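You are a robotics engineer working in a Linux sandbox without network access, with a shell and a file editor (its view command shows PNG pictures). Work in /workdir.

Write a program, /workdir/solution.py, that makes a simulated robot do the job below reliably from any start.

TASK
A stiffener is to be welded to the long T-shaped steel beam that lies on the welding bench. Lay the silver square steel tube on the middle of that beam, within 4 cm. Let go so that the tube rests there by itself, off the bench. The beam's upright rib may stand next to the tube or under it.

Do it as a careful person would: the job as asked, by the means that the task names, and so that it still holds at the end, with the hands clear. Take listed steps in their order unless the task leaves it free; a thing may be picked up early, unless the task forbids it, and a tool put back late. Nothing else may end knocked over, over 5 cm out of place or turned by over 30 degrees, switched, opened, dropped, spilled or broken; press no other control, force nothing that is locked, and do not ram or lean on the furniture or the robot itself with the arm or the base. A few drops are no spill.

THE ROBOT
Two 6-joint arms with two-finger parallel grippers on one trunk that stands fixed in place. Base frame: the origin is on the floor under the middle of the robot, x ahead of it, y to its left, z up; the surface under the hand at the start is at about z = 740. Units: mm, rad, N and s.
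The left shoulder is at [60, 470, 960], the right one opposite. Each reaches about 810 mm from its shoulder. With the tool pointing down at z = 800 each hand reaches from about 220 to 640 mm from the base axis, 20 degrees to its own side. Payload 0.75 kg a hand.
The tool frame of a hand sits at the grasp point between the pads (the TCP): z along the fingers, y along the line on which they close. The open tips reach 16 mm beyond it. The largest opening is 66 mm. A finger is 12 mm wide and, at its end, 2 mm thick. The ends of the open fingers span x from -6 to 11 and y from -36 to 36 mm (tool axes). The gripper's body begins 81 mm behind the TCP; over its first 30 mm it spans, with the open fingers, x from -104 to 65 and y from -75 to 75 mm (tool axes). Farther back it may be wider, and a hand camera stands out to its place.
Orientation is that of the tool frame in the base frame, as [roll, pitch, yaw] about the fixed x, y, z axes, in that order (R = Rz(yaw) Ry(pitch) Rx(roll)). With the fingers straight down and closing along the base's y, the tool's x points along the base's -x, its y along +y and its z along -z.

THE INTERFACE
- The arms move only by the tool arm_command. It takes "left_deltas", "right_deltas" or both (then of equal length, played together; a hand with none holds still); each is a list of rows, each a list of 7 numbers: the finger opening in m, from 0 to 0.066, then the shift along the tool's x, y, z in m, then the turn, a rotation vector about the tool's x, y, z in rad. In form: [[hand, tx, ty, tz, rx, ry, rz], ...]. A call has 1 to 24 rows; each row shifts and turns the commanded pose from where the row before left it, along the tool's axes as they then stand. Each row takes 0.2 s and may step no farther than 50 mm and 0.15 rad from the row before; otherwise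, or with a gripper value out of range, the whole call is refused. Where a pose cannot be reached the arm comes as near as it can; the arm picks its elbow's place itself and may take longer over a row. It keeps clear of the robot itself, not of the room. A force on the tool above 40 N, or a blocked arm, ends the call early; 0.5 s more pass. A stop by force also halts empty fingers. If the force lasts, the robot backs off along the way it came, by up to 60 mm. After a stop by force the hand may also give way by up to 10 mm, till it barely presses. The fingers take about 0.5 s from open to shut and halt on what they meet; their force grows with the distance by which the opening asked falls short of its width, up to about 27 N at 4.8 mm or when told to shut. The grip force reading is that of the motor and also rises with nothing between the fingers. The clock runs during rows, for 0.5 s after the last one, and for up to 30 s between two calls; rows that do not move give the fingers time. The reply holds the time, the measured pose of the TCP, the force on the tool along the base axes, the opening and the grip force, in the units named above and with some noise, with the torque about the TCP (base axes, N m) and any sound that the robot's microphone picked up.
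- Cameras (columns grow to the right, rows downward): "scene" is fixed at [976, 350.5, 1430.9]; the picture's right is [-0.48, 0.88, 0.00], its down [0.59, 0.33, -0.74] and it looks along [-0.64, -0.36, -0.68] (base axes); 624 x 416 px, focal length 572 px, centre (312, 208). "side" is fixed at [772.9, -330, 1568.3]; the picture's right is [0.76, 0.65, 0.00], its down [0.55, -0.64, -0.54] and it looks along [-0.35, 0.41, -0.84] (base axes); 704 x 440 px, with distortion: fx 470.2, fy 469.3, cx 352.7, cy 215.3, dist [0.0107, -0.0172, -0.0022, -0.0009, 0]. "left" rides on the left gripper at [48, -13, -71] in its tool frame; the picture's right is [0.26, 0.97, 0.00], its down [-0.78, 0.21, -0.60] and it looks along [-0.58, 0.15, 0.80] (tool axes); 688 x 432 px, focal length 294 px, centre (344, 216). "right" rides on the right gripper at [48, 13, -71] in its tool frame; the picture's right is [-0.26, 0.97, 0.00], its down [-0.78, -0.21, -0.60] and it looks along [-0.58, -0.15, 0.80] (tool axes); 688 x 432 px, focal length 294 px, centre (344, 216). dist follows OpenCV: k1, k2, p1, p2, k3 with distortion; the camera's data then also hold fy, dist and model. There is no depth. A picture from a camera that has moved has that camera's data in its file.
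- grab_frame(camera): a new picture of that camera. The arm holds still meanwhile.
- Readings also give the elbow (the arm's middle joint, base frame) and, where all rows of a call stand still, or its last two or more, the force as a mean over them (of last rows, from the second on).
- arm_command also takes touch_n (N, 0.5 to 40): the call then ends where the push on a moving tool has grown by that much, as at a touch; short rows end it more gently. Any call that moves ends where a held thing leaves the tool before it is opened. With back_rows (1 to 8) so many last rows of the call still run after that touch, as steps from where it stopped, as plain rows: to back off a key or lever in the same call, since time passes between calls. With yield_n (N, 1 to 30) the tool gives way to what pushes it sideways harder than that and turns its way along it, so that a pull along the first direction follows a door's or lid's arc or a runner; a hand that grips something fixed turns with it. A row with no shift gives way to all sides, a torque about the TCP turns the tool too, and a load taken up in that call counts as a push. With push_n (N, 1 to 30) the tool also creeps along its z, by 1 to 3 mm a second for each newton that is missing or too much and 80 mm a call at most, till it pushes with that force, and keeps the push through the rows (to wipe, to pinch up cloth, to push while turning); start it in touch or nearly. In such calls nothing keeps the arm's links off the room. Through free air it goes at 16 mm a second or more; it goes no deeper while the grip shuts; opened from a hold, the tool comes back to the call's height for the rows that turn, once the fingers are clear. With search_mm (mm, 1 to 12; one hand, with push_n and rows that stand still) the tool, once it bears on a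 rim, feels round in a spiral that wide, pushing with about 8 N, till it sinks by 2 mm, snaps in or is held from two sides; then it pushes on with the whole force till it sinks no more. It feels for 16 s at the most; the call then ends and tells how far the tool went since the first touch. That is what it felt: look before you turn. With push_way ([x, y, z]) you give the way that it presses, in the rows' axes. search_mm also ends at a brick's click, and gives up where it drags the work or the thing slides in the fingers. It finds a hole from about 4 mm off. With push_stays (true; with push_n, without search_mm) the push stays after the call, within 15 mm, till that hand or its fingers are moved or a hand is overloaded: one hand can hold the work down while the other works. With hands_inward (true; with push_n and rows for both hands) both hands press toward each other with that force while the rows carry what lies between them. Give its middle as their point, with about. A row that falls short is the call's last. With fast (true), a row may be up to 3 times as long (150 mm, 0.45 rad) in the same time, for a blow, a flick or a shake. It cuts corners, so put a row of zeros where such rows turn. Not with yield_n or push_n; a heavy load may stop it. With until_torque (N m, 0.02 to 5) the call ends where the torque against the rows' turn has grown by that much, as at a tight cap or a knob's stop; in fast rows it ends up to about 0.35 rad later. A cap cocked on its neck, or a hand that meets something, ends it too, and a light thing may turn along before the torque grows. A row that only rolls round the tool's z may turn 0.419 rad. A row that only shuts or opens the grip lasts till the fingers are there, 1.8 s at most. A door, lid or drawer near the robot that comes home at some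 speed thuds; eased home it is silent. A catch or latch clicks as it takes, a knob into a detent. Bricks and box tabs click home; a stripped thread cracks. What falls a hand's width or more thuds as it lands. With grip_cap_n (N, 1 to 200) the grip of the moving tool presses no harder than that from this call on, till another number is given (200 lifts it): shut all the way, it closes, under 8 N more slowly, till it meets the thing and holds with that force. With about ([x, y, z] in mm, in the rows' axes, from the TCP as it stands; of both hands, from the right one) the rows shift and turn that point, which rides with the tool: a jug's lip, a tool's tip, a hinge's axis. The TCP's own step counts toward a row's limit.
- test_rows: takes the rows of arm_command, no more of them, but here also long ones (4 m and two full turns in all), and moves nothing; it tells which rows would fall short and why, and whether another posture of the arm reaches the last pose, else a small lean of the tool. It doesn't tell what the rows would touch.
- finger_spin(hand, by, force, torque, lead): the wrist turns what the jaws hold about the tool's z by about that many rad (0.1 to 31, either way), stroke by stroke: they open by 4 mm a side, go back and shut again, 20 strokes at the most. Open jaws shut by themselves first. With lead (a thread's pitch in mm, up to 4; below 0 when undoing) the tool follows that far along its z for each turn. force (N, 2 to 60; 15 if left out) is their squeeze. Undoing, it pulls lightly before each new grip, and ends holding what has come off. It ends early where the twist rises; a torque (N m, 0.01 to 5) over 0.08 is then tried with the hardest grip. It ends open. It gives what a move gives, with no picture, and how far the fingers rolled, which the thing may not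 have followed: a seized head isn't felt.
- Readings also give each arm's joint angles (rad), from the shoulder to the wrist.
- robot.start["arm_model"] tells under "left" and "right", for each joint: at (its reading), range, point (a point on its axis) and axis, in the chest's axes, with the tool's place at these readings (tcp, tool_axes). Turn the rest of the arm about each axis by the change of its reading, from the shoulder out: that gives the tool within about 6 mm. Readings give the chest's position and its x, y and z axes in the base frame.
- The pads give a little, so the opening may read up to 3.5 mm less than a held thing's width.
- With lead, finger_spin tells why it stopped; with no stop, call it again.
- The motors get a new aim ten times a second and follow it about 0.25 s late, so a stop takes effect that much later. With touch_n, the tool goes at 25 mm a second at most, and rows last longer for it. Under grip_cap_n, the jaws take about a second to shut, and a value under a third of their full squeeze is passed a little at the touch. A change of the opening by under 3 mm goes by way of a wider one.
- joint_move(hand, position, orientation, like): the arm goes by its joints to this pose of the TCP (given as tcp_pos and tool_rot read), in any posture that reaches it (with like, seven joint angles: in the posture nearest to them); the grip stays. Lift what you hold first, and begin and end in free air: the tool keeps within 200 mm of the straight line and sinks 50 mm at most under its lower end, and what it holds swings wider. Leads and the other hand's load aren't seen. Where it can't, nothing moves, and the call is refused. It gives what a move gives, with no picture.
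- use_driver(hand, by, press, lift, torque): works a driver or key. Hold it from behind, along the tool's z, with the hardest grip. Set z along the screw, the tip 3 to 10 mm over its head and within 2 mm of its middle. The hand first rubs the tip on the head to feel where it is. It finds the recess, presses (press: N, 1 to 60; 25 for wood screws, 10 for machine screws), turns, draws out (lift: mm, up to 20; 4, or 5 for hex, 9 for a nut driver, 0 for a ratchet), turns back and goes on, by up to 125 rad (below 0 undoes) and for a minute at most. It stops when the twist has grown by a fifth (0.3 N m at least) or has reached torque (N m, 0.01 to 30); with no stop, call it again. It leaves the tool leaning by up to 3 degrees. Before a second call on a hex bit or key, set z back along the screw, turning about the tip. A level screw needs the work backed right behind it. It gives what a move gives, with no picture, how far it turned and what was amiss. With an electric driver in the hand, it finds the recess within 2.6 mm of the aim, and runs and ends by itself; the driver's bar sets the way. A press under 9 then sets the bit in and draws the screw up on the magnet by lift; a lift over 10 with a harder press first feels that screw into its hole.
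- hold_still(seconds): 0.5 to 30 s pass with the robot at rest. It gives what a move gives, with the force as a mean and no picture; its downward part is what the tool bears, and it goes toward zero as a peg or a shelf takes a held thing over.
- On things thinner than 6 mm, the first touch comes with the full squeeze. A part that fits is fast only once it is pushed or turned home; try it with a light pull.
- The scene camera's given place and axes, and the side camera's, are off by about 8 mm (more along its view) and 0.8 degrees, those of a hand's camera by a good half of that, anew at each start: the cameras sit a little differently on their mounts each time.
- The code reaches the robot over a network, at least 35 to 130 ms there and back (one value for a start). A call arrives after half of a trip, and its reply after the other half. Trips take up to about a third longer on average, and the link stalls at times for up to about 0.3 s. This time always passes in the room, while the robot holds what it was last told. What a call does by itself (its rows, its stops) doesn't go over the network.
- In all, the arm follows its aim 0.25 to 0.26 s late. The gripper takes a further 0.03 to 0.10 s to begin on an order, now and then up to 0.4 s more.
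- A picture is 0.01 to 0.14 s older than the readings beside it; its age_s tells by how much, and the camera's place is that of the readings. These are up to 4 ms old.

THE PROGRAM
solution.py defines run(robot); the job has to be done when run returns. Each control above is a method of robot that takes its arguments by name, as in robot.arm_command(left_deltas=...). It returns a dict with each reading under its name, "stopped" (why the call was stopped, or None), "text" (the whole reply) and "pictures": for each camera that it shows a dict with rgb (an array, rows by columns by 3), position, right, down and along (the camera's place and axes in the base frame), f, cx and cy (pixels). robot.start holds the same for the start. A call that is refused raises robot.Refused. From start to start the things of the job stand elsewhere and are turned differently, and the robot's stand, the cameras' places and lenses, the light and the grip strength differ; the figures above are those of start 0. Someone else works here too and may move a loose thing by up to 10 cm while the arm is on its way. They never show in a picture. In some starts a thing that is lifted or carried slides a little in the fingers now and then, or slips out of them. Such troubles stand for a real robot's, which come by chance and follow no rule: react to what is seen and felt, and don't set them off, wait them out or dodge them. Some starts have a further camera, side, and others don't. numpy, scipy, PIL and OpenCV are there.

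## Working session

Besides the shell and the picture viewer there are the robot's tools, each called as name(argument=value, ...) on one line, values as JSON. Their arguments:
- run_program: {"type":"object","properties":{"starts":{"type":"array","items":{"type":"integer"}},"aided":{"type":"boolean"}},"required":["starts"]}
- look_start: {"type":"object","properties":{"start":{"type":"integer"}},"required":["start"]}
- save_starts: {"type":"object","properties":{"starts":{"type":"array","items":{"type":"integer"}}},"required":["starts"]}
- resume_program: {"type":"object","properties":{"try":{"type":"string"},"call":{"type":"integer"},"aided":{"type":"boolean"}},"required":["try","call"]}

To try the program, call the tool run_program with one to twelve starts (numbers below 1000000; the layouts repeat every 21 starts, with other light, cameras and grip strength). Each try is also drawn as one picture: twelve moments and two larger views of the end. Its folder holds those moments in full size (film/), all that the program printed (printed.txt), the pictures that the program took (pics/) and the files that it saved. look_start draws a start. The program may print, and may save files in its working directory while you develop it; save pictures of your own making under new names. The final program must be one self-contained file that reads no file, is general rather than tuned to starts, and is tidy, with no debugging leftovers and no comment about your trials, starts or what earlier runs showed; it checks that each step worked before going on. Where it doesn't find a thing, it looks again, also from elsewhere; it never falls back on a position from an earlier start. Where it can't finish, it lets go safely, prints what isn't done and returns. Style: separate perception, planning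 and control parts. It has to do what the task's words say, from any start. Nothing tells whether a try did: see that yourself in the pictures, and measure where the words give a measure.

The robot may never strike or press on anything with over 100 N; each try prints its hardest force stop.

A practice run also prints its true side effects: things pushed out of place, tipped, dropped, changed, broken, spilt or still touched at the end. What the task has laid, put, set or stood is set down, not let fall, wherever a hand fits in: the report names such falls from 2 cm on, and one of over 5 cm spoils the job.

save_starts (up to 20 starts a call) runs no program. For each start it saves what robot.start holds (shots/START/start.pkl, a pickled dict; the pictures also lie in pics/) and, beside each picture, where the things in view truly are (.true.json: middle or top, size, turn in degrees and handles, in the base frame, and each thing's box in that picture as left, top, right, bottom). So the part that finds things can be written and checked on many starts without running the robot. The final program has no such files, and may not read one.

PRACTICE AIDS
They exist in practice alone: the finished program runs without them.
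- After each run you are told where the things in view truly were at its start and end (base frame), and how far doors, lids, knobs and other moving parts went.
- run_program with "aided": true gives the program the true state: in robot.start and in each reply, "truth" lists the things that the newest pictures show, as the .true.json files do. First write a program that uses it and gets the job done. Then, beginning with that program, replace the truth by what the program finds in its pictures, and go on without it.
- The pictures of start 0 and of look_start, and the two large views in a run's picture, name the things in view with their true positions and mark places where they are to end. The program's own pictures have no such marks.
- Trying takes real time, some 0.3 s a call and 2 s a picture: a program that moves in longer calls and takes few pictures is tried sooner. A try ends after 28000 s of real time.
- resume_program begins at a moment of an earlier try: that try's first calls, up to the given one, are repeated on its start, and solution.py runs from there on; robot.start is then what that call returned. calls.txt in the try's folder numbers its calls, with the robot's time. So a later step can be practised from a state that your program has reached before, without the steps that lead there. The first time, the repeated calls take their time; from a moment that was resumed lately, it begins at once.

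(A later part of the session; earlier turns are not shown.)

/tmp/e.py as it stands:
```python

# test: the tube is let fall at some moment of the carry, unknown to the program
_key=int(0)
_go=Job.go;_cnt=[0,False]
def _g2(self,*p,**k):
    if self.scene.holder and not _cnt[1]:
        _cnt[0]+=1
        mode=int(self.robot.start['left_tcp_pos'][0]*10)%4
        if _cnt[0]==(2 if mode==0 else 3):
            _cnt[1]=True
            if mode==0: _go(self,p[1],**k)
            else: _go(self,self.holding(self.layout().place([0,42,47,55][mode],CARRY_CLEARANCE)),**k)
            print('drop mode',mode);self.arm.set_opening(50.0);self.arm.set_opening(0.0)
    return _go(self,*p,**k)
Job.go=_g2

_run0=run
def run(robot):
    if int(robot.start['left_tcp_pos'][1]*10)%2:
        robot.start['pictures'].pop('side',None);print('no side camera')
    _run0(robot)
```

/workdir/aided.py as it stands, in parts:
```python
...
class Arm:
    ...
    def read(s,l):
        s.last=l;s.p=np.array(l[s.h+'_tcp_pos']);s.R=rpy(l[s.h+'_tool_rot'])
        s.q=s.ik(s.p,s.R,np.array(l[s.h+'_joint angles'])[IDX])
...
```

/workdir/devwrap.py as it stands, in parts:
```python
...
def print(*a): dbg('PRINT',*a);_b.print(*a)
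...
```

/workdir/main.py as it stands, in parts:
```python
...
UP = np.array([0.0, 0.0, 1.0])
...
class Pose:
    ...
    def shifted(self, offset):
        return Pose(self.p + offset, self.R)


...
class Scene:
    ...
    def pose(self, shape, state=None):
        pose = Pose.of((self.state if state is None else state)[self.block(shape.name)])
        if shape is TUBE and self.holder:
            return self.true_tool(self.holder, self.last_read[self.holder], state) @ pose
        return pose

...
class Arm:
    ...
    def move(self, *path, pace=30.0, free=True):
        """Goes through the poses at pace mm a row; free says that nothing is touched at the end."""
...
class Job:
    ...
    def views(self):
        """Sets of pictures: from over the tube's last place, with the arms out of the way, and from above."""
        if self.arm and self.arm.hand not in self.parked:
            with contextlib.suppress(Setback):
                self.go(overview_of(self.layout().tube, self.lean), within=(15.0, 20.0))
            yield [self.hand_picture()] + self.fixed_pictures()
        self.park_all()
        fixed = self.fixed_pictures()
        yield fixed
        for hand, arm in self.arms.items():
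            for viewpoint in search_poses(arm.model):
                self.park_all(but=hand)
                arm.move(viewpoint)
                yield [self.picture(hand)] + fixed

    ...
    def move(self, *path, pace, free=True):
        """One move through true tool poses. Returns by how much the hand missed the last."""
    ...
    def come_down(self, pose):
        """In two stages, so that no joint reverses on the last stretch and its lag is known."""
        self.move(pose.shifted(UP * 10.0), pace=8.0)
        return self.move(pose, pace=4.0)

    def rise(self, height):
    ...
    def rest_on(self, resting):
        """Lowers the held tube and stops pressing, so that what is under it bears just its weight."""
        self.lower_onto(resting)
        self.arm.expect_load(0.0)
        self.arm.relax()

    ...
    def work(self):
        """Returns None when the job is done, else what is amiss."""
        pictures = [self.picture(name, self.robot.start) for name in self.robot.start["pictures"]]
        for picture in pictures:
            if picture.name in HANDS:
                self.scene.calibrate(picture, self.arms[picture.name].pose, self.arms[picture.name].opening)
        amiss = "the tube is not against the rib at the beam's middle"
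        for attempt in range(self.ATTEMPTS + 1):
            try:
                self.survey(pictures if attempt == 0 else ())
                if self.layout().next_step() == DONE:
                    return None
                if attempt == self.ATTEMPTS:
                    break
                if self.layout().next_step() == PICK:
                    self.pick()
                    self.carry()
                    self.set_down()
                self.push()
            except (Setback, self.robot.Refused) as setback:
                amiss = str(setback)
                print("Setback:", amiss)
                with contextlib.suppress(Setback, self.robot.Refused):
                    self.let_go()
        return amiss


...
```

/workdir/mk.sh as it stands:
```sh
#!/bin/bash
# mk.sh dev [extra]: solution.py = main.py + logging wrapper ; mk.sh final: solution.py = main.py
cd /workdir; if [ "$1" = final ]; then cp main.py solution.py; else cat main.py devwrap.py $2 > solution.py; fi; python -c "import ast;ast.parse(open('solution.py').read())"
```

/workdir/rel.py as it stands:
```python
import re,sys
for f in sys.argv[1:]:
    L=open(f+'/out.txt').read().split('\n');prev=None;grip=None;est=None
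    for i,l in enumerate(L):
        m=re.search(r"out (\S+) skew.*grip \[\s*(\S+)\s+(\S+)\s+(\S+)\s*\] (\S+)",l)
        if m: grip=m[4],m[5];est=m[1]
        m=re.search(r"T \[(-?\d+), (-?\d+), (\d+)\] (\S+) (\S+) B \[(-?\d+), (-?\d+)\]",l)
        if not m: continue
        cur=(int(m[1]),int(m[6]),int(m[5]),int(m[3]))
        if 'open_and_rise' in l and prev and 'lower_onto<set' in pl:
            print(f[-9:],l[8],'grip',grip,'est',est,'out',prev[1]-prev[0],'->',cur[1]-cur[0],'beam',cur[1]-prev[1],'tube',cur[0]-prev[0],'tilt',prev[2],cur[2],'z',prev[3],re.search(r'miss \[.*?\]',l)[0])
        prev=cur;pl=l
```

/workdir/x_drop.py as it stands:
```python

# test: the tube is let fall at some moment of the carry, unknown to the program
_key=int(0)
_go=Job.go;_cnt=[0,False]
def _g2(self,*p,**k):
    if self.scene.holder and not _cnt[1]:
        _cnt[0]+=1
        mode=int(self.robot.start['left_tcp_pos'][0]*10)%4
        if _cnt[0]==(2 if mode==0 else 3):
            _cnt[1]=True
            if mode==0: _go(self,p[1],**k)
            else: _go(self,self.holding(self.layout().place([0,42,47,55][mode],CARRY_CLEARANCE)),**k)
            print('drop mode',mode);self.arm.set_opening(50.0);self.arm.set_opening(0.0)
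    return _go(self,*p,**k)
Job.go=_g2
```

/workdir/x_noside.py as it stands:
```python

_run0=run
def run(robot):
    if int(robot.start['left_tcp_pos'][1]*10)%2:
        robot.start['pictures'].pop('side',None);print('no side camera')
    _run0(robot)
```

run_program(starts=[1,2,3,7,9,12,14,15,16,19,20,23], aided=true)

```text
start 1: the program ran to its end; ended at 100 s after 51 calls; force stops 0; side effects: none; picture: runs/020_start1/film.png
truly, at the start (base frame, mm): box tube middle [290.0, 100.0, 760.0], turned -70.0 degrees; tee beam middle [410.0, 0.0, 763.0], turned -90.0 degrees; wire brush middle [500.0, -229.0, 754.0], turned 94.0 degrees; bright steel plate middle [550.0, 40.0, 743.0], turned -90.0 degrees; gas nozzle middle [558.0, 281.0, 756.0], turned 50.0 degrees; dark steel plate middle [601.0, 40.0, 743.0], turned -90.0 degrees; thick steel plate middle [650.0, -260.0, 745.0], turned -93.0 degrees; torch trigger middle [526.0, 450.0, 756.0], turned to -0.0 degrees (shut 0.0, open 11.0); welding torch middle [524.0, 445.0, 756.0], turned 50.0 degrees; chipping hammer middle [682.0, 255.0, 753.0], turned 88.0 degrees
truly, at the end (base frame, mm): box tube middle [388.0, -8.0, 766.0], turned -90.0 degrees; tee beam middle [411.0, 0.0, 763.0], turned -90.0 degrees; bright steel plate middle [550.0, 40.0, 743.0], turned -90.0 degrees; gas nozzle middle [558.0, 281.0, 756.0], turned 50.0 degrees; dark steel plate middle [601.0, 40.0, 743.0], turned -90.0 degrees; chipping hammer middle [682.0, 255.0, 753.0], turned 88.0 degrees; wire brush middle [500.0, -229.0, 754.0], turned 94.0 degrees; torch trigger middle [526.0, 450.0, 756.0], turned to -0.0 degrees (shut 0.0, open 11.0); welding torch middle [524.0, 445.0, 756.0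], turned 50.0 degrees
truly, parts that move: torch trigger turns from 0 (shut) to 11 (open) degrees: -0 at the start, -0 to -0 on the way, -0 at the end
corrupt mode 1 tube [-57.  68.] -1
Setback: the tube or the beam is not where it was
Done: the tube rests on the flange, 22 mm beside the rib's middle and 10 mm along from the beam's middle.

start 2: the program ran to its end; ended at 70 s after 38 calls; force stops 0; side effects: none; picture: runs/020_start2/film.png
truly, at the start (base frame, mm): box tube middle [340.0, 100.0, 760.0], turned -70.0 degrees; tee beam middle [460.0, 0.0, 763.0], turned -90.0 degrees; gas nozzle middle [608.0, 281.0, 756.0], turned 50.0 degrees; bright steel plate middle [600.0, 40.0, 743.0], turned -90.0 degrees; torch trigger middle [576.0, 450.0, 756.0], turned to -0.0 degrees (shut 0.0, open 11.0); welding torch middle [574.0, 444.0, 756.0], turned 50.0 degrees; dark steel plate middle [651.0, 40.0, 743.0], turned -90.0 degrees; chipping hammer middle [732.0, 255.0, 753.0], turned 88.0 degrees; wire brush middle [550.0, -229.0, 754.0], turned 94.0 degrees
truly, at the end (base frame, mm): box tube middle [440.0, -6.0, 766.0], turned -90.0 degrees; tee beam middle [463.0, -2.0, 763.0], turned -90.0 degrees; bright steel plate middle [600.0, 40.0, 743.0], turned -90.0 degrees; gas nozzle middle [608.0, 281.0, 756.0], turned 50.0 degrees; dark steel plate middle [651.0, 40.0, 743.0], turned -90.0 degrees; chipping hammer middle [732.0, 255.0, 753.0], turned 88.0 degrees; torch trigger middle [576.0, 450.0, 756.0], turned to -0.0 degrees (shut 0.0, open 11.0); wire brush middle [550.0, -229.0, 754.0], turned 94.0 degrees; welding torch middle [574.0, 444.0, 756.0], turned 50.0 degrees
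truly, parts that move: torch trigger turns from 0 (shut) to 11 (open) degrees: -0 at the start, -0 to -0 on the way, -0 at the end; right bench drawer slides from 0 (shut) to 360 (open) mm: 0 at the start, 0 to 0 on the way, 0 at the end
no side camera
corrupt mode 3 beam [45. -1.] -1
Done: the tube rests on the flange, 23 mm beside the rib's middle and 4 mm along from the beam's middle.

start 3: the program ran to its end; ended at 107 s after 56 calls; force stops 1, the hardest at 40 N; side effects: none; picture: runs/020_start3/film.png
truly, at the start (base frame, mm): box tube middle [390.0, 150.0, 760.0], turned -70.0 degrees; tee beam middle [510.0, 50.0, 763.0], turned -90.0 degrees; gas nozzle middle [658.0, 331.0, 756.0], turned 50.0 degrees; torch trigger middle [626.0, 500.0, 756.0], turned to -0.0 degrees (shut 0.0, open 11.0); welding torch middle [624.0, 494.0, 756.0], turned 50.0 degrees; bright steel plate middle [650.0, 90.0, 743.0], turned -90.0 degrees; chipping hammer middle [782.0, 305.0, 753.0], turned 88.0 degrees; right bench drawer middle [402.0, 32.0, 638.0], slid to 0.0 (shut 0.0, open 360.0); dark steel plate middle [701.0, 90.0, 743.0], turned -90.0 degrees; wire brush middle [600.0, -179.0, 754.0], turned 94.0 degrees
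truly, at the end (base frame, mm): box tube middle [490.0, 44.0, 766.0], turned -90.0 degrees; tee beam middle [513.0, 48.0, 763.0], turned -90.0 degrees; bright steel plate middle [650.0, 90.0, 743.0], turned -90.0 degrees; gas nozzle middle [658.0, 331.0, 756.0], turned 50.0 degrees; dark steel plate middle [701.0, 90.0, 743.0], turned -90.0 degrees; chipping hammer middle [782.0, 305.0, 753.0], turned 88.0 degrees; torch trigger middle [626.0, 500.0, 756.0], turned to -0.0 degrees (shut 0.0, open 11.0); welding torch middle [624.0, 494.0, 756.0], turned 50.0 degrees; wire brush middle [600.0, -179.0, 754.0], turned 94.0 degrees
truly, parts that move: torch trigger turns from 0 (shut) to 11 (open) degrees: -0 at the start, -0 to -0 on the way, -0 at the end; right bench drawer slides from 0 (shut) to 360 (open) mm: 0 at the start, 0 to 0 on the way, 0 at the end
corrupt mode 2 tube [ 30. -23.] -7
Setback: the tube or the beam is not where it was
Done: the tube rests on the flange, 24 mm beside the rib's middle and 6 mm along from the beam's middle.

start 7: the program ran to its end; ended at 116 s after 63 calls; force stops 0; side effects: none; picture: runs/020_start7/film.png
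truly, at the start (base frame, mm): box tube middle [290.0, 100.0, 760.0], turned -70.0 degrees; tee beam middle [410.0, 0.0, 763.0], turned -90.0 degrees; wire brush middle [500.0, -229.0, 754.0], turned 94.0 degrees; gas nozzle middle [558.0, 281.0, 756.0], turned 50.0 degrees; bright steel plate middle [550.0, 40.0, 743.0], turned -90.0 degrees; dark steel plate middle [601.0, 40.0, 743.0], turned -90.0 degrees
truly, at the end (base frame, mm): box tube middle [389.0, 2.0, 766.0], turned -90.0 degrees; tee beam middle [412.0, -1.0, 763.0], turned -90.0 degrees; bright steel plate middle [550.0, 40.0, 743.0], turned -90.0 degrees; gas nozzle middle [558.0, 281.0, 756.0], turned 50.0 degrees; dark steel plate middle [601.0, 40.0, 743.0], turned -90.0 degrees; chipping hammer middle [682.0, 255.0, 753.0], turned 88.0 degrees; welding torch middle [524.0, 445.0, 756.0], turned 50.0 degrees; wire brush middle [500.0, -229.0, 754.0], turned 94.0 degrees
corrupt mode 2 tube [ 28. -72.] 7
Setback: the tube does not show in the fingers
Done: the tube rests on the flange, 23 mm beside the rib's middle and 1 mm along from the beam's middle.

start 9: the program ran to its end; ended at 77 s after 39 calls; force stops 0; side effects: none; picture: runs/020_start9/film.png
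truly, at the start (base frame, mm): box tube middle [390.0, 150.0, 760.0], turned -70.0 degrees; tee beam middle [510.0, 50.0, 763.0], turned -90.0 degrees; wire brush middle [600.0, -179.0, 754.0], turned 94.0 degrees; gas nozzle middle [658.0, 331.0, 756.0], turned 50.0 degrees; welding torch middle [624.0, 494.0, 756.0], turned 50.0 degrees; torch trigger middle [626.0, 500.0, 756.0], turned to -0.0 degrees (shut 0.0, open 11.0); bright steel plate middle [650.0, 90.0, 743.0], turned -90.0 degrees; dark steel plate middle [701.0, 90.0, 743.0], turned -90.0 degrees
truly, at the end (base frame, mm): box tube middle [490.0, 43.0, 766.0], turned -90.0 degrees; tee beam middle [513.0, 48.0, 763.0], turned -90.0 degrees; bright steel plate middle [650.0, 90.0, 743.0], turned -90.0 degrees; gas nozzle middle [658.0, 331.0, 756.0], turned 50.0 degrees; dark steel plate middle [701.0, 90.0, 743.0], turned -90.0 degrees; chipping hammer middle [782.0, 305.0, 753.0], turned 88.0 degrees; torch trigger middle [626.0, 500.0, 756.0], turned to -0.0 degrees (shut 0.0, open 11.0); wire brush middle [600.0, -179.0, 754.0], turned 94.0 degrees; welding torch middle [624.0, 494.0, 756.0], turned 50.0 degrees
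truly, parts that move: torch trigger turns from 0 (shut) to 11 (open) degrees: -0 at the start, -0 to -0 on the way, -0 at the end; right bench drawer slides from 0 (shut) to 360 (open) mm: 0 at the start, 0 to 0 on the way, 0 at the end
no side camera
corrupt mode 4 beam [38.  9.] 1
Done: the tube rests on the flange, 24 mm beside the rib's middle and 4 mm along from the beam's middle.

start 12: the program ran to its end; ended at 80 s after 43 calls; force stops 0; side effects: none; picture: runs/020_start12/film.png
truly, at the start (base frame, mm): box tube middle [390.0, 150.0, 760.0], turned -70.0 degrees; tee beam middle [510.0, 50.0, 763.0], turned -90.0 degrees; gas nozzle middle [658.0, 331.0, 756.0], turned 50.0 degrees; welding torch middle [624.0, 494.0, 756.0], turned 50.0 degrees; torch trigger middle [626.0, 500.0, 756.0], turned to -0.0 degrees (shut 0.0, open 11.0); wire brush middle [600.0, -179.0, 754.0], turned 94.0 degrees; chipping hammer middle [782.0, 305.0, 753.0], turned 88.0 degrees; bright steel plate middle [650.0, 90.0, 743.0], turned -90.0 degrees; dark steel plate middle [701.0, 90.0, 743.0], turned -90.0 degrees
truly, at the end (base frame, mm): box tube middle [490.0, 41.0, 766.0], turned -90.0 degrees; tee beam middle [513.0, 48.0, 763.0], turned -90.0 degrees; bright steel plate middle [650.0, 90.0, 743.0], turned -90.0 degrees; gas nozzle middle [658.0, 331.0, 756.0], turned 50.0 degrees; dark steel plate middle [701.0, 90.0, 743.0], turned -90.0 degrees; chipping hammer middle [782.0, 305.0, 753.0], turned 88.0 degrees; wire brush middle [600.0, -179.0, 754.0], turned 94.0 degrees; torch trigger middle [626.0, 500.0, 756.0], turned to -0.0 degrees (shut 0.0, open 11.0); welding torch middle [624.0, 494.0, 756.0], turned 50.0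 degrees
truly, parts that move: torch trigger turns from 0 (shut) to 11 (open) degrees: -0 at the start, -0 to -0 on the way, -0 at the end; right bench drawer slides from 0 (shut) to 360 (open) mm: 0 at the start, 0 to 0 on the way, 0 at the end
corrupt mode 4 beam [-30.  -4.] -3
Done: the tube rests on the flange, 24 mm beside the rib's middle and 7 mm along from the beam's middle.

start 14: the program ran to its end; ended at 77 s after 41 calls; force stops 0; side effects: none; picture: runs/020_start14/film.png
truly, at the start (base frame, mm): box tube middle [340.0, 100.0, 760.0], turned -70.0 degrees; tee beam middle [460.0, 0.0, 763.0], turned -90.0 degrees; gas nozzle middle [608.0, 281.0, 756.0], turned 50.0 degrees; wire brush middle [550.0, -229.0, 754.0], turned 94.0 degrees; bright steel plate middle [600.0, 40.0, 743.0], turned -90.0 degrees; welding torch middle [574.0, 444.0, 756.0], turned 50.0 degrees; torch trigger middle [576.0, 450.0, 756.0], turned to -0.0 degrees (shut 0.0, open 11.0); dark steel plate middle [651.0, 40.0, 743.0], turned -90.0 degrees; chipping hammer middle [732.0, 255.0, 753.0], turned 88.0 degrees
truly, at the end (base frame, mm): box tube middle [439.0, -4.0, 766.0], turned -90.0 degrees; tee beam middle [462.0, -2.0, 763.0], turned -90.0 degrees; bright steel plate middle [600.0, 40.0, 743.0], turned -90.0 degrees; gas nozzle middle [608.0, 281.0, 756.0], turned 50.0 degrees; dark steel plate middle [651.0, 40.0, 743.0], turned -90.0 degrees; chipping hammer middle [732.0, 255.0, 753.0], turned 88.0 degrees; torch trigger middle [576.0, 450.0, 756.0], turned to -0.0 degrees (shut 0.0, open 11.0); welding torch middle [574.0, 444.0, 756.0], turned 50.0 degrees; wire brush middle [550.0, -229.0, 754.0], turned 94.0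 degrees
truly, parts that move: torch trigger turns from 0 (shut) to 11 (open) degrees: -0 at the start, -0 to -0 on the way, -0 at the end; right bench drawer slides from 0 (shut) to 360 (open) mm: 0 at the start, 0 to 0 on the way, 0 at the end
corrupt mode 5 beam [-17. -11.] 2
Done: the tube rests on the flange, 24 mm beside the rib's middle and 3 mm along from the beam's middle.

start 15: the program ran to its end; ended at 91 s after 47 calls; force stops 1, the hardest at 40 N; side effects: none; picture: runs/020_start15/film.png
truly, at the start (base frame, mm): box tube middle [290.0, 100.0, 760.0], turned -70.0 degrees; tee beam middle [410.0, 0.0, 763.0], turned -90.0 degrees; gas nozzle middle [558.0, 281.0, 756.0], turned 50.0 degrees; torch trigger middle [526.0, 450.0, 756.0], turned to -0.0 degrees (shut 0.0, open 11.0); welding torch middle [524.0, 444.0, 756.0], turned 50.0 degrees; wire brush middle [500.0, -229.0, 754.0], turned 94.0 degrees; bright steel plate middle [550.0, 40.0, 743.0], turned -90.0 degrees; chipping hammer middle [682.0, 255.0, 753.0], turned 88.0 degrees; dark steel plate middle [601.0, 40.0, 743.0], turned -90.0 degrees
truly, at the end (base frame, mm): box tube middle [389.0, -12.0, 766.0], turned -90.0 degrees; tee beam middle [412.0, -1.0, 763.0], turned -90.0 degrees; bright steel plate middle [550.0, 40.0, 743.0], turned -90.0 degrees; gas nozzle middle [558.0, 281.0, 756.0], turned 50.0 degrees; dark steel plate middle [601.0, 40.0, 743.0], turned -90.0 degrees; chipping hammer middle [682.0, 255.0, 753.0], turned 88.0 degrees; wire brush middle [500.0, -229.0, 754.0], turned 94.0 degrees; torch trigger middle [526.0, 450.0, 756.0], turned to -0.0 degrees (shut 0.0, open 11.0); welding torch middle [524.0, 444.0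, 756.0], turned 50.0 degrees
truly, parts that move: torch trigger turns from 0 (shut) to 11 (open) degrees: -0 at the start, -0 to -0 on the way, -0 at the end
no side camera
corrupt mode 2 tube [30. 31.] 13
Setback: the tube or the beam is not where it was
Done: the tube rests on the flange, 23 mm beside the rib's middle and 11 mm along from the beam's middle.

start 16: the program ran to its end; ended at 83 s after 43 calls; force stops 0; side effects: none; picture: runs/020_start16/film.png
truly, at the start (base frame, mm): box tube middle [290.0, 50.0, 760.0], turned -70.0 degrees; tee beam middle [410.0, -50.0, 763.0], turned -90.0 degrees; wire brush middle [500.0, -279.0, 754.0], turned 94.0 degrees; gas nozzle middle [558.0, 231.0, 756.0], turned 50.0 degrees; bright steel plate middle [550.0, -10.0, 743.0], turned -90.0 degrees; dark steel plate middle [601.0, -10.0, 743.0], turned -90.0 degrees; torch trigger middle [526.0, 400.0, 756.0], turned to -0.0 degrees (shut 0.0, open 11.0); welding torch middle [524.0, 394.0, 756.0], turned 50.0 degrees; chipping hammer middle [682.0, 205.0, 753.0], turned 88.0 degrees
truly, at the end (base frame, mm): box tube middle [389.0, -52.0, 766.0], turned -90.0 degrees; tee beam middle [412.0, -49.0, 763.0], turned -90.0 degrees; wire brush middle [500.0, -279.0, 754.0], turned 94.0 degrees; bright steel plate middle [550.0, -10.0, 743.0], turned -90.0 degrees; dark steel plate middle [601.0, -10.0, 743.0], turned -90.0 degrees; thick steel plate middle [650.0, -310.0, 745.0], turned -93.0 degrees; welding torch middle [524.0, 394.0, 756.0], turned 50.0 degrees; torch trigger middle [526.0, 400.0, 756.0], turned to -0.0 degrees (shut 0.0, open 11.0); gas nozzle middle [558.0, 231.0, 756.0], turned 50.0 degrees
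truly, parts that move: torch trigger turns from 0 (shut) to 11 (open) degrees: -0 at the start, -0 to -0 on the way, -0 at the end
corrupt mode 0 tube [ 15. -43.] -2
Done: the tube rests on the flange, 23 mm beside the rib's middle and 3 mm along from the beam's middle.

start 19: the program ran to its end; ended at 87 s after 42 calls; force stops 0; side effects: none; picture: runs/020_start19/film.png
truly, at the start (base frame, mm): box tube middle [290.0, 50.0, 760.0], turned -70.0 degrees; tee beam middle [410.0, -50.0, 763.0], turned -90.0 degrees; gas nozzle middle [558.0, 231.0, 756.0], turned 50.0 degrees; wire brush middle [500.0, -279.0, 754.0], turned 94.0 degrees; torch trigger middle [526.0, 400.0, 756.0], turned to -0.0 degrees (shut 0.0, open 11.0); welding torch middle [524.0, 394.0, 756.0], turned 50.0 degrees; bright steel plate middle [550.0, -10.0, 743.0], turned -90.0 degrees; chipping hammer middle [682.0, 205.0, 753.0], turned 88.0 degrees; dark steel plate middle [601.0, -10.0, 743.0], turned -90.0 degrees
truly, at the end (base frame, mm): box tube middle [389.0, -46.0, 766.0], turned -90.0 degrees; tee beam middle [412.0, -49.0, 763.0], turned -90.0 degrees; wire brush middle [500.0, -279.0, 754.0], turned 94.0 degrees; bright steel plate middle [550.0, -10.0, 743.0], turned -90.0 degrees; dark steel plate middle [601.0, -10.0, 743.0], turned -90.0 degrees; thick steel plate middle [650.0, -310.0, 745.0], turned -93.0 degrees; welding torch middle [524.0, 394.0, 756.0], turned 50.0 degrees; torch trigger middle [526.0, 400.0, 756.0], turned to -0.0 degrees (shut 0.0, open 11.0); gas nozzle middle [558.0, 231.0, 756.0], turned 50.0 degrees
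truly, parts that move: torch trigger turns from 0 (shut) to 11 (open) degrees: -0 at the start, -0 to -0 on the way, -0 at the end
corrupt mode 3 beam [ 56. -33.] 0
Done: the tube rests on the flange, 23 mm beside the rib's middle and 0 mm along from the beam's middle.

start 20: the program ran to its end; ended at 98 s after 53 calls; force stops 0; side effects: none; picture: runs/020_start20/film.png
truly, at the start (base frame, mm): box tube middle [290.0, 50.0, 760.0], turned -70.0 degrees; tee beam middle [410.0, -50.0, 763.0], turned -90.0 degrees; wire brush middle [500.0, -279.0, 754.0], turned 94.0 degrees; gas nozzle middle [558.0, 231.0, 756.0], turned 50.0 degrees; bright steel plate middle [550.0, -10.0, 743.0], turned -90.0 degrees; torch trigger middle [526.0, 400.0, 756.0], turned to -0.0 degrees (shut 0.0, open 11.0); welding torch middle [524.0, 395.0, 756.0], turned 50.0 degrees; dark steel plate middle [601.0, -10.0, 743.0], turned -90.0 degrees; chipping hammer middle [682.0, 205.0, 753.0], turned 88.0 degrees; thick steel plate middle [650.0, -310.0, 745.0], turned -93.0 degrees
truly, at the end (base frame, mm): box tube middle [389.0, -44.0, 766.0], turned -90.0 degrees; tee beam middle [412.0, -49.0, 763.0], turned -90.0 degrees; wire brush middle [500.0, -279.0, 754.0], turned 94.0 degrees; bright steel plate middle [550.0, -10.0, 743.0], turned -90.0 degrees; dark steel plate middle [601.0, -10.0, 743.0], turned -90.0 degrees; thick steel plate middle [650.0, -310.0, 745.0], turned -93.0 degrees; welding torch middle [524.0, 395.0, 756.0], turned 50.0 degrees; torch trigger middle [526.0, 400.0, 756.0], turned to -0.0 degrees (shut 0.0, open 11.0); gas nozzle middle [558.0, 231.0, 756.0], turned 50.0 degrees
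truly, parts that move: torch trigger turns from 0 (shut) to 11 (open) degrees: -0 at the start, -0 to -0 on the way, -0 at the end
corrupt mode 1 tube [30. 43.] 3
Setback: the tube or the beam is not where it was
Done: the tube rests on the flange, 23 mm beside the rib's middle and 6 mm along from the beam's middle.

start 23: the program ran to its end; ended at 77 s after 43 calls; force stops 1, the hardest at 40 N; side effects: none; picture: runs/020_start23/film.png
truly, at the start (base frame, mm): box tube middle [340.0, 100.0, 760.0], turned -70.0 degrees; tee beam middle [460.0, 0.0, 763.0], turned -90.0 degrees; gas nozzle middle [608.0, 281.0, 756.0], turned 50.0 degrees; torch trigger middle [576.0, 450.0, 756.0], turned to -0.0 degrees (shut 0.0, open 11.0); welding torch middle [574.0, 444.0, 756.0], turned 50.0 degrees; wire brush middle [550.0, -229.0, 754.0], turned 94.0 degrees; bright steel plate middle [600.0, 40.0, 743.0], turned -90.0 degrees; chipping hammer middle [732.0, 255.0, 753.0], turned 88.0 degrees
truly, at the end (base frame, mm): box tube middle [439.0, -16.0, 766.0], turned -90.0 degrees; tee beam middle [462.0, -1.0, 763.0], turned -90.0 degrees; bright steel plate middle [600.0, 40.0, 743.0], turned -90.0 degrees; gas nozzle middle [608.0, 281.0, 756.0], turned 50.0 degrees; dark steel plate middle [651.0, 40.0, 743.0], turned -90.0 degrees; chipping hammer middle [732.0, 255.0, 753.0], turned 88.0 degrees; wire brush middle [550.0, -229.0, 754.0], turned 94.0 degrees; torch trigger middle [576.0, 450.0, 756.0], turned to -0.0 degrees (shut 0.0, open 11.0); welding torch middle [574.0, 444.0, 756.0], turned 50.0 degrees
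truly, parts that move: torch trigger turns from 0 (shut) to 11 (open) degrees: -0 at the start, -0 to -0 on the way, -0 at the end; right bench drawer slides from 0 (shut) to 360 (open) mm: 0 at the start, 0 to 0 on the way, 0 at the end
no side camera
corrupt mode 1 tube [-5. 32.] 5
Setback: the tube or the beam is not where it was
Done: the tube rests on the flange, 23 mm beside the rib's middle and 13 mm along from the beam's middle.
```

```bash
cd /workdir && cp main.py main_v8.py; python rel.py runs/020*; grep -B2 -A1 STOP runs/020*/out.txt | cut -c10-200; cat x_drop.py x_noside.py > /tmp/e.py; ./mk.sh dev /tmp/e.py
```

```text
start15/out.txt-   24.5 l line_up<pick                 [320.2 126.6 813.6] miss [ 0.8 -1.4  3.7] F [-1.  2. -8.] w 66.0 T [290, 100, 760] -70 0 B [410, 0] -90
start15/out.txt-   25.9 l come_down<pick<g             [320.2 126.6 787.6] miss [ 0.4 -0.9  8.3] F [-7.  8. 26.] w 66.0 T [290, 100, 760] -70 0 B [410, 0] -90
start15/out.txt:   STOP stopped in row 4 (left hand): the force on the tool passed its limit at 40 N (the readings are from after the stop); the commanded pose is now the measured one
start15/out.txt-   27.2 l come_down<pick<g             [320.2 126.6 777.6] miss [ 1.9 -3.3 18.6] F [-5.  5.  2.] w 65.9 T [292, 98, 760] -70 0 B [410, 0] -90

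start23/out.txt-   51.8 l lower_onto<set_down          [421.6  -1.5 773.9] miss [ 3.2 -4.8  7.3] F [-20.  21.   4.] w 39.8 T [424, -9, 766] -90 1 B [460, 0] -90
start23/out.txt-   52.9 l set_down                     [429.6  -1.6 780.9] miss [-2.5 -4.6  1.1] F [-23.  23.   2.] w 39.8 T [426, -8, 767] -90 1 B [460, 0] -90
start23/out.txt:   STOP stopped in row 3 (left hand): the force on the tool passed its limit at 40 N (the readings are from after the stop); the commanded pose is now the measured one
start23/out.txt-   54.4 l lower_onto<rest_on<set_down  [427.1  -6.4 773.9] miss [-0.3 -4.2  7.3] F [-8.  9. -1.] w 39.8 T [426, -13, 766] -90 0 B [460, 0] -90

start3/out.txt-   track left still 52.7[t0.66/111 b0.83/214] 59.5[t0.82/113 b0.84/215] 54.4[t0.66/111 b0.84/214] along -1.0 out 39.6 skew 0.0 z 784.8 roll 0 grip [-1.7  0.3 16.5] 19.1
start3/out.txt-   80.7 l lower_onto<set_down          [477.9  50.1 774.1] miss [ 2.8 -2.5 15.2] F [-4.  4. 17.] w 39.8 T [476, 53, 766] -91 1 B [510, 50] -90
start3/out.txt:   STOP stopped in row 4 (left hand): the force on the tool passed its limit at 40 N (the readings are from after the stop); the commanded pose is now the measured one
start3/out.txt-   82.2 l set_down                     [485.9  50.2 781.1] miss [-5.6 -4.1  8.5] F [-5.  4.  0.] w 39.8 T [476, 52, 766] -91 0 B [510, 50] -90
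```

run_program(starts=[24,26,27,28,29,32,35,36], aided=true)

```text
start 24: the program ran to its end; ended at 88 s after 46 calls; force stops 1, the hardest at 40 N; side effects: none; picture: runs/021_start24/film.png
truly, at the start (base frame, mm): box tube middle [390.0, 150.0, 760.0], turned -70.0 degrees; tee beam middle [510.0, 50.0, 763.0], turned -90.0 degrees; right bench drawer middle [402.0, 32.0, 638.0], slid to 0.0 (shut 0.0, open 360.0); gas nozzle middle [658.0, 331.0, 756.0], turned 50.0 degrees; wire brush middle [600.0, -179.0, 754.0], turned 94.0 degrees; welding torch middle [624.0, 495.0, 756.0], turned 50.0 degrees; torch trigger middle [626.0, 500.0, 756.0], turned to -0.0 degrees (shut 0.0, open 11.0); bright steel plate middle [650.0, 90.0, 743.0], turned -90.0 degrees
truly, at the end (base frame, mm): box tube middle [491.0, 47.0, 766.0], turned -90.0 degrees; tee beam middle [514.0, 48.0, 763.0], turned -90.0 degrees; bright steel plate middle [650.0, 90.0, 743.0], turned -90.0 degrees; gas nozzle middle [658.0, 331.0, 756.0], turned 50.0 degrees; dark steel plate middle [701.0, 90.0, 743.0], turned -90.0 degrees; chipping hammer middle [782.0, 305.0, 753.0], turned 88.0 degrees; torch trigger middle [626.0, 500.0, 756.0], turned to -0.0 degrees (shut 0.0, open 11.0); welding torch middle [624.0, 495.0, 756.0], turned 50.0 degrees; wire brush middle [600.0, -179.0, 754.0], turned 94.0 degrees
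truly, parts that move: right bench drawer slides from 0 (shut) to 360 (open) mm: 0 at the start, 0 to 0 on the way, 0 at the end; torch trigger turns from 0 (shut) to 11 (open) degrees: -0 at the start, -0 to -0 on the way, -0 at the end
drop mode 3
Setback: the tube does not come to rest at the height of the flange
Done: the tube rests on the flange, 24 mm beside the rib's middle and 3 mm along from the beam's middle.

start 26: the program ran to its end; ended at 89 s after 48 calls; force stops 0; side effects: none; picture: runs/021_start26/film.png
truly, at the start (base frame, mm): box tube middle [290.0, 50.0, 760.0], turned -70.0 degrees; tee beam middle [410.0, -50.0, 763.0], turned -90.0 degrees; gas nozzle middle [558.0, 231.0, 756.0], turned 50.0 degrees; bright steel plate middle [550.0, -10.0, 743.0], turned -90.0 degrees; wire brush middle [500.0, -279.0, 754.0], turned 94.0 degrees; dark steel plate middle [601.0, -10.0, 743.0], turned -90.0 degrees; torch trigger middle [526.0, 400.0, 756.0], turned to -0.0 degrees (shut 0.0, open 11.0); welding torch middle [524.0, 395.0, 756.0], turned 50.0 degrees; chipping hammer middle [682.0, 205.0, 753.0], turned 88.0 degrees
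truly, at the end (base frame, mm): box tube middle [389.0, -52.0, 766.0], turned -90.0 degrees; tee beam middle [412.0, -49.0, 763.0], turned -90.0 degrees; wire brush middle [500.0, -279.0, 754.0], turned 94.0 degrees; bright steel plate middle [550.0, -10.0, 743.0], turned -90.0 degrees; dark steel plate middle [601.0, -10.0, 743.0], turned -90.0 degrees; thick steel plate middle [650.0, -310.0, 745.0], turned -93.0 degrees; welding torch middle [524.0, 395.0, 756.0], turned 50.0 degrees; torch trigger middle [526.0, 400.0, 756.0], turned to -0.0 degrees (shut 0.0, open 11.0); gas nozzle middle [558.0, 231.0, 756.0], turned 50.0 degrees
truly, parts that move: torch trigger turns from 0 (shut) to 11 (open) degrees: -0 at the start, -0 to -0 on the way, -0 at the end
drop mode 3
Done: the tube rests on the flange, 21 mm beside the rib's middle and 1 mm along from the beam's middle.

start 27: the program ran to its end; ended at 122 s after 67 calls; force stops 0; side effects: none; picture: runs/021_start27/film.png
truly, at the start (base frame, mm): box tube middle [390.0, 150.0, 760.0], turned -70.0 degrees; tee beam middle [510.0, 50.0, 763.0], turned -90.0 degrees; gas nozzle middle [658.0, 331.0, 756.0], turned 50.0 degrees; welding torch middle [624.0, 494.0, 756.0], turned 50.0 degrees; torch trigger middle [626.0, 500.0, 756.0], turned to -0.0 degrees (shut 0.0, open 11.0); wire brush middle [600.0, -179.0, 754.0], turned 94.0 degrees; bright steel plate middle [650.0, 90.0, 743.0], turned -90.0 degrees; chipping hammer middle [782.0, 305.0, 753.0], turned 88.0 degrees
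truly, at the end (base frame, mm): box tube middle [490.0, 40.0, 766.0], turned -90.0 degrees; tee beam middle [513.0, 49.0, 763.0], turned -90.0 degrees; bright steel plate middle [650.0, 90.0, 743.0], turned -90.0 degrees; gas nozzle middle [658.0, 331.0, 756.0], turned 50.0 degrees; dark steel plate middle [701.0, 90.0, 743.0], turned -90.0 degrees; chipping hammer middle [782.0, 305.0, 753.0], turned 88.0 degrees; wire brush middle [600.0, -179.0, 754.0], turned 94.0 degrees; torch trigger middle [626.0, 500.0, 756.0], turned to -0.0 degrees (shut 0.0, open 11.0); welding torch middle [624.0, 494.0, 756.0], turned 50.0 degrees
truly, parts that move: torch trigger turns from 0 (shut) to 11 (open) degrees: -0 at the start, -0 to -0 on the way, -0 at the end; right bench drawer slides from 0 (shut) to 360 (open) mm: 0 at the start, 0 to 0 on the way, 0 at the end
drop mode 3
Setback: the tube has slipped out of the fingers
Done: the tube rests on the flange, 24 mm beside the rib's middle and 6 mm along from the beam's middle.

start 28: the program ran to its end; ended at 126 s after 68 calls; force stops 0; side effects: none; picture: runs/021_start28/film.png
truly, at the start (base frame, mm): box tube middle [290.0, 100.0, 760.0], turned -70.0 degrees; tee beam middle [410.0, 0.0, 763.0], turned -90.0 degrees; wire brush middle [500.0, -229.0, 754.0], turned 94.0 degrees; bright steel plate middle [550.0, 40.0, 743.0], turned -90.0 degrees; gas nozzle middle [558.0, 281.0, 756.0], turned 50.0 degrees; dark steel plate middle [601.0, 40.0, 743.0], turned -90.0 degrees; torch trigger middle [526.0, 450.0, 756.0], turned to -0.0 degrees (shut 0.0, open 11.0); welding torch middle [524.0, 445.0, 756.0], turned 50.0 degrees; thick steel plate middle [650.0, -260.0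, 745.0], turned -93.0 degrees
truly, at the end (base frame, mm): box tube middle [389.0, -11.0, 766.0], turned -90.0 degrees; tee beam middle [412.0, -1.0, 763.0], turned -90.0 degrees; bright steel plate middle [550.0, 40.0, 743.0], turned -90.0 degrees; gas nozzle middle [558.0, 281.0, 756.0], turned 50.0 degrees; dark steel plate middle [601.0, 40.0, 743.0], turned -90.0 degrees; chipping hammer middle [682.0, 255.0, 753.0], turned 88.0 degrees; torch trigger middle [526.0, 450.0, 756.0], turned to -0.0 degrees (shut 0.0, open 11.0); wire brush middle [500.0, -229.0, 754.0], turned 94.0 degrees; welding torch middle [524.0, 445.0, 756.0], turned 50.0 degrees
truly, parts that move: torch trigger turns from 0 (shut) to 11 (open) degrees: -0 at the start, -0 to -0 on the way, -0 at the end
drop mode 3
Setback: the tube has slipped out of the fingers
Done: the tube rests on the flange, 24 mm beside the rib's middle and 10 mm along from the beam's middle.

start 29: the program ran to its end; ended at 112 s after 62 calls; force stops 0; side effects: none; picture: runs/021_start29/film.png
truly, at the start (base frame, mm): box tube middle [290.0, 50.0, 760.0], turned -70.0 degrees; tee beam middle [410.0, -50.0, 763.0], turned -90.0 degrees; gas nozzle middle [558.0, 231.0, 756.0], turned 50.0 degrees; torch trigger middle [526.0, 400.0, 756.0], turned to -0.0 degrees (shut 0.0, open 11.0); wire brush middle [500.0, -279.0, 754.0], turned 94.0 degrees; welding torch middle [524.0, 395.0, 756.0], turned 50.0 degrees; bright steel plate middle [550.0, -10.0, 743.0], turned -90.0 degrees; chipping hammer middle [682.0, 205.0, 753.0], turned 88.0 degrees; dark steel plate middle [601.0, -10.0, 743.0], turned -90.0 degrees
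truly, at the end (base frame, mm): box tube middle [389.0, -42.0, 766.0], turned -90.0 degrees; tee beam middle [412.0, -49.0, 763.0], turned -90.0 degrees; wire brush middle [500.0, -279.0, 754.0], turned 94.0 degrees; bright steel plate middle [550.0, -10.0, 743.0], turned -90.0 degrees; dark steel plate middle [601.0, -10.0, 743.0], turned -90.0 degrees; thick steel plate middle [650.0, -310.0, 745.0], turned -93.0 degrees; welding torch middle [524.0, 395.0, 756.0], turned 50.0 degrees; torch trigger middle [526.0, 400.0, 756.0], turned to -0.0 degrees (shut 0.0, open 11.0); gas nozzle middle [558.0, 231.0, 756.0], turned 50.0 degrees
truly, parts that move: torch trigger turns from 0 (shut) to 11 (open) degrees: -0 at the start, -0 to -0 on the way, -0 at the end
drop mode 3
Setback: the tube has slipped out of the fingers
Done: the tube rests on the flange, 23 mm beside the rib's middle and 6 mm along from the beam's middle.

start 32: the program ran to its end; ended at 124 s after 74 calls; force stops 0; side effects: none; picture: runs/021_start32/film.png
truly, at the start (base frame, mm): box tube middle [340.0, 100.0, 760.0], turned -70.0 degrees; tee beam middle [460.0, 0.0, 763.0], turned -90.0 degrees; wire brush middle [550.0, -229.0, 754.0], turned 94.0 degrees; gas nozzle middle [608.0, 281.0, 756.0], turned 50.0 degrees; bright steel plate middle [600.0, 40.0, 743.0], turned -90.0 degrees; dark steel plate middle [651.0, 40.0, 743.0], turned -90.0 degrees; welding torch middle [574.0, 445.0, 756.0], turned 50.0 degrees; thick steel plate middle [700.0, -260.0, 745.0], turned -93.0 degrees; chipping hammer middle [732.0, 255.0, 753.0], turned 88.0 degrees
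truly, at the end (base frame, mm): box tube middle [440.0, -8.0, 766.0], turned -90.0 degrees; tee beam middle [463.0, -2.0, 763.0], turned -90.0 degrees; bright steel plate middle [600.0, 40.0, 743.0], turned -90.0 degrees; dark steel plate middle [651.0, 40.0, 743.0], turned -90.0 degrees; chipping hammer middle [732.0, 255.0, 753.0], turned 88.0 degrees; wire brush middle [550.0, -229.0, 754.0], turned 94.0 degrees; welding torch middle [574.0, 445.0, 756.0], turned 50.0 degrees
truly, parts that move: torch trigger turns from 0 (shut) to 11 (open) degrees: -0 at the start, -0 to -0 on the way, -0 at the end; right bench drawer slides from 0 (shut) to 360 (open) mm: 0 at the start, 0 to 0 on the way, 0 at the end
drop mode 0
Setback: the tube has slipped out of the fingers
Done: the tube rests on the flange, 23 mm beside the rib's middle and 2 mm along from the beam's middle.

start 35: the program ran to its end; ended at 77 s after 43 calls; force stops 0; side effects: none; picture: runs/021_start35/film.png
truly, at the start (base frame, mm): box tube middle [340.0, 100.0, 760.0], turned -70.0 degrees; tee beam middle [460.0, 0.0, 763.0], turned -90.0 degrees; gas nozzle middle [608.0, 281.0, 756.0], turned 50.0 degrees; torch trigger middle [576.0, 450.0, 756.0], turned to -0.0 degrees (shut 0.0, open 11.0); welding torch middle [574.0, 444.0, 756.0], turned 50.0 degrees; chipping hammer middle [732.0, 255.0, 753.0], turned 88.0 degrees; bright steel plate middle [600.0, 40.0, 743.0], turned -90.0 degrees; dark steel plate middle [651.0, 40.0, 743.0], turned -90.0 degrees; wire brush middle [550.0, -229.0, 754.0], turned 94.0 degrees
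truly, at the end (base frame, mm): box tube middle [439.0, -6.0, 766.0], turned -90.0 degrees; tee beam middle [462.0, -1.0, 763.0], turned -90.0 degrees; bright steel plate middle [600.0, 40.0, 743.0], turned -90.0 degrees; gas nozzle middle [608.0, 281.0, 756.0], turned 50.0 degrees; dark steel plate middle [651.0, 40.0, 743.0], turned -90.0 degrees; chipping hammer middle [732.0, 255.0, 753.0], turned 88.0 degrees; torch trigger middle [576.0, 450.0, 756.0], turned to -0.0 degrees (shut 0.0, open 11.0); welding torch middle [574.0, 444.0, 756.0], turned 50.0 degrees; wire brush middle [550.0, -229.0, 754.0], turned 94.0 degrees
truly, parts that move: torch trigger turns from 0 (shut) to 11 (open) degrees: -0 at the start, -0 to -0 on the way, -0 at the end; right bench drawer slides from 0 (shut) to 360 (open) mm: 0 at the start, 0 to 0 on the way, 0 at the end
no side camera
drop mode 1
Done: the tube rests on the flange, 24 mm beside the rib's middle and 3 mm along from the beam's middle.

start 36: the program ran to its end; ended at 110 s after 60 calls; force stops 0; side effects: none; picture: runs/021_start36/film.png
truly, at the start (base frame, mm): box tube middle [290.0, 100.0, 760.0], turned -70.0 degrees; tee beam middle [410.0, 0.0, 763.0], turned -90.0 degrees; gas nozzle middle [558.0, 281.0, 756.0], turned 50.0 degrees; torch trigger middle [526.0, 450.0, 756.0], turned to -0.0 degrees (shut 0.0, open 11.0); welding torch middle [524.0, 444.0, 756.0], turned 50.0 degrees; chipping hammer middle [682.0, 255.0, 753.0], turned 88.0 degrees; wire brush middle [500.0, -229.0, 754.0], turned 94.0 degrees; bright steel plate middle [550.0, 40.0, 743.0], turned -90.0 degrees; dark steel plate middle [601.0, 40.0, 743.0], turned -90.0 degrees; thick steel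 plate middle [650.0, -260.0, 745.0], turned -93.0 degrees
truly, at the end (base frame, mm): box tube middle [389.0, -3.0, 766.0], turned -90.0 degrees; tee beam middle [412.0, -1.0, 763.0], turned -90.0 degrees; bright steel plate middle [550.0, 40.0, 743.0], turned -90.0 degrees; gas nozzle middle [558.0, 281.0, 756.0], turned 50.0 degrees; dark steel plate middle [601.0, 40.0, 743.0], turned -90.0 degrees; chipping hammer middle [682.0, 255.0, 753.0], turned 88.0 degrees; wire brush middle [500.0, -229.0, 754.0], turned 94.0 degrees; torch trigger middle [526.0, 450.0, 756.0], turned to -0.0 degrees (shut 0.0, open 11.0); welding torch middle [524.0, 444.0, 756.0], turned 50.0 degrees
truly, parts that move: torch trigger turns from 0 (shut) to 11 (open) degrees: -0 at the start, -0 to -0 on the way, -0 at the end
no side camera
drop mode 1
Setback: the tube has slipped out of the fingers
Done: the tube rests on the flange, 22 mm beside the rib's middle and 1 mm along from the beam's middle.
```

```bash
cd /workdir && python - <<'EOF'
s=open('main.py').read()
def rep(a,b,n=1):
    global s
    assert s.count(a)==n,(a,s.count(a))
    s=s.replace(a,b)
rep('''        """In two stages, so that no joint reverses on the last stretch and its lag is known."""
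        self.move(pose.shifted(UP * 10.0), pace=8.0)
        return self.move(pose, pace=4.0)
''','''        """In two stages, so that no joint reverses on the last stretch and its lag is known. Returns the miss."""
        miss = self.move(pose.shifted(UP * 10.0), pace=8.0)
        blocked = miss[2] > 6.0
        return miss + UP * 10.0 if blocked else self.move(pose, pace=4.0)
''')
rep('''                with contextlib.suppress(Setback):
                    self.rest_on(''','''                with contextlib.suppress(Setback, self.robot.Refused):
                    self.rest_on(''')
open('main.py','w').write(s)
EOF
awk 'length>120{print FILENAME": "FNR": "length": "$0}' main.py; python -m pyflakes main.py 2>&1 | head; python - <<'EOF'
import ast,re,collections
s=open('/workdir/main.py').read();t=ast.parse(s)
names=collections.Counter(re.findall(r'[A-Za-z_]\w*',s))
defs=[n.name for n in ast.walk(t) if isinstance(n,(ast.FunctionDef,ast.ClassDef))]
defs+=[n.id for n in ast.walk(t) if isinstance(n,ast.Name) and isinstance(n.ctx,ast.Store)]
defs+=[n.attr for n in ast.walk(t) if isinstance(n,ast.Attribute) and isinstance(n.ctx,ast.Store)]
print('used once:',sorted({d for d in defs if names[d]<2}))
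EOF
grep -n '#' main.py | cut -c1-150; grep -nE 'open\(|truth|pickle|print\(' main.py
```

```text
main.py: 808: 121:         """Tool pose, rolled away from the rib, with the outer fingertip at this place, a little below the tube's top."""
main.py: 885: 121:                     options.append((rank - 2 * (hand == preferred), np.linalg.norm(tube.p - model.shoulder), hand, lean))
main.py: 1000: 122:         count = int(max(np.linalg.norm(whole.p) / self.MAX_SHIFT, np.linalg.norm(rotvec_of(whole.R)) / self.MAX_TURN)) + 1
python3.13: No module named pyflakes
used once: ['__call__', '__matmul__', 'run']
18:SEATED = (TUBE_SIDE + PLATE) / 2  # from the rib's middle to the middle of a tube that lies against it
24:# ------------------------------------------------------------------ geometry
74:# ------------------------------------------------------------------ perception
490:    MERIT_MARGIN, AMPLE_MERIT = 2.0, 10.0  # in a search: a guess is better than another, or good enough
491:    RESTS = ((30.0, 26.0, 0.0), (48.0, 24.5, 20 * DEG))  # out, height, roll: on the flange, or tipped off its edge
632:                del seen[TUBE]  # it would pass through the rib
672:                margin = 3.0 if large else 7.0  # small shifts are easily imagined
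694:            self._confirm(BEAM, pictures)  # tells where the cameras are
724:                self.loosen("tube", np.array([6.0, 6.0, 0]), np.array([0, 0, DEG]))  # highlights can mislead a view
761:# ------------------------------------------------------------------ planning
763:GRIP_DEPTH = 1.0          # TCP below the tube's top face
764:HOVER = 36.0              # TCP above that while lining up
765:CARRY_CLEARANCE = 13.0    # tube above the flange while it is carried
766:BESIDE = 85.0             # tube's middle from the rib's middle: before it moves over the flange,
767:TOUCH_DOWN = 41.0         # when it comes down on the flange with the finger well clear of the rib,
768:SET_DOWN = 33.0           # and when it is let go with a finger between it and the rib
771:FINGER_TIP, FINGER_EDGE = 16.0, -2.0  # in the tool frame: z of the tip, x of the edge away from the camera
772:RELEASE_SLANT = 0.6       # mm toward the rib for each mm that the opened fingers rise
773:PUSH_ROLL = 22 * DEG      # lifts one finger over the rib while the other pushes the tube
774:PUSH_DEPTH = 13.0         # pushing fingertip below the tube's top face
896:    RADII = (55.0, 52.0, 45.0, 50.0, 45.0, 85.0, 35.0)  # at the joints from the shoulder on, the gripper, the TCP
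947:# ------------------------------------------------------------------ control
961:    COMPLIANCE = 4e-6  # rad per N mm
1016:            self.sag = 0.6 * self.sag  # too much lead reads as a force
1051:    # looking
1105:    # moving
1173:    # steps
1341:                print("Setback:", amiss)
1351:        print("Not done: the tube is not known to rest on the beam's middle;", amiss)
1354:        print(f"Done: the tube rests on the flange, {layout.out:.0f} mm beside the rib's middle "
```

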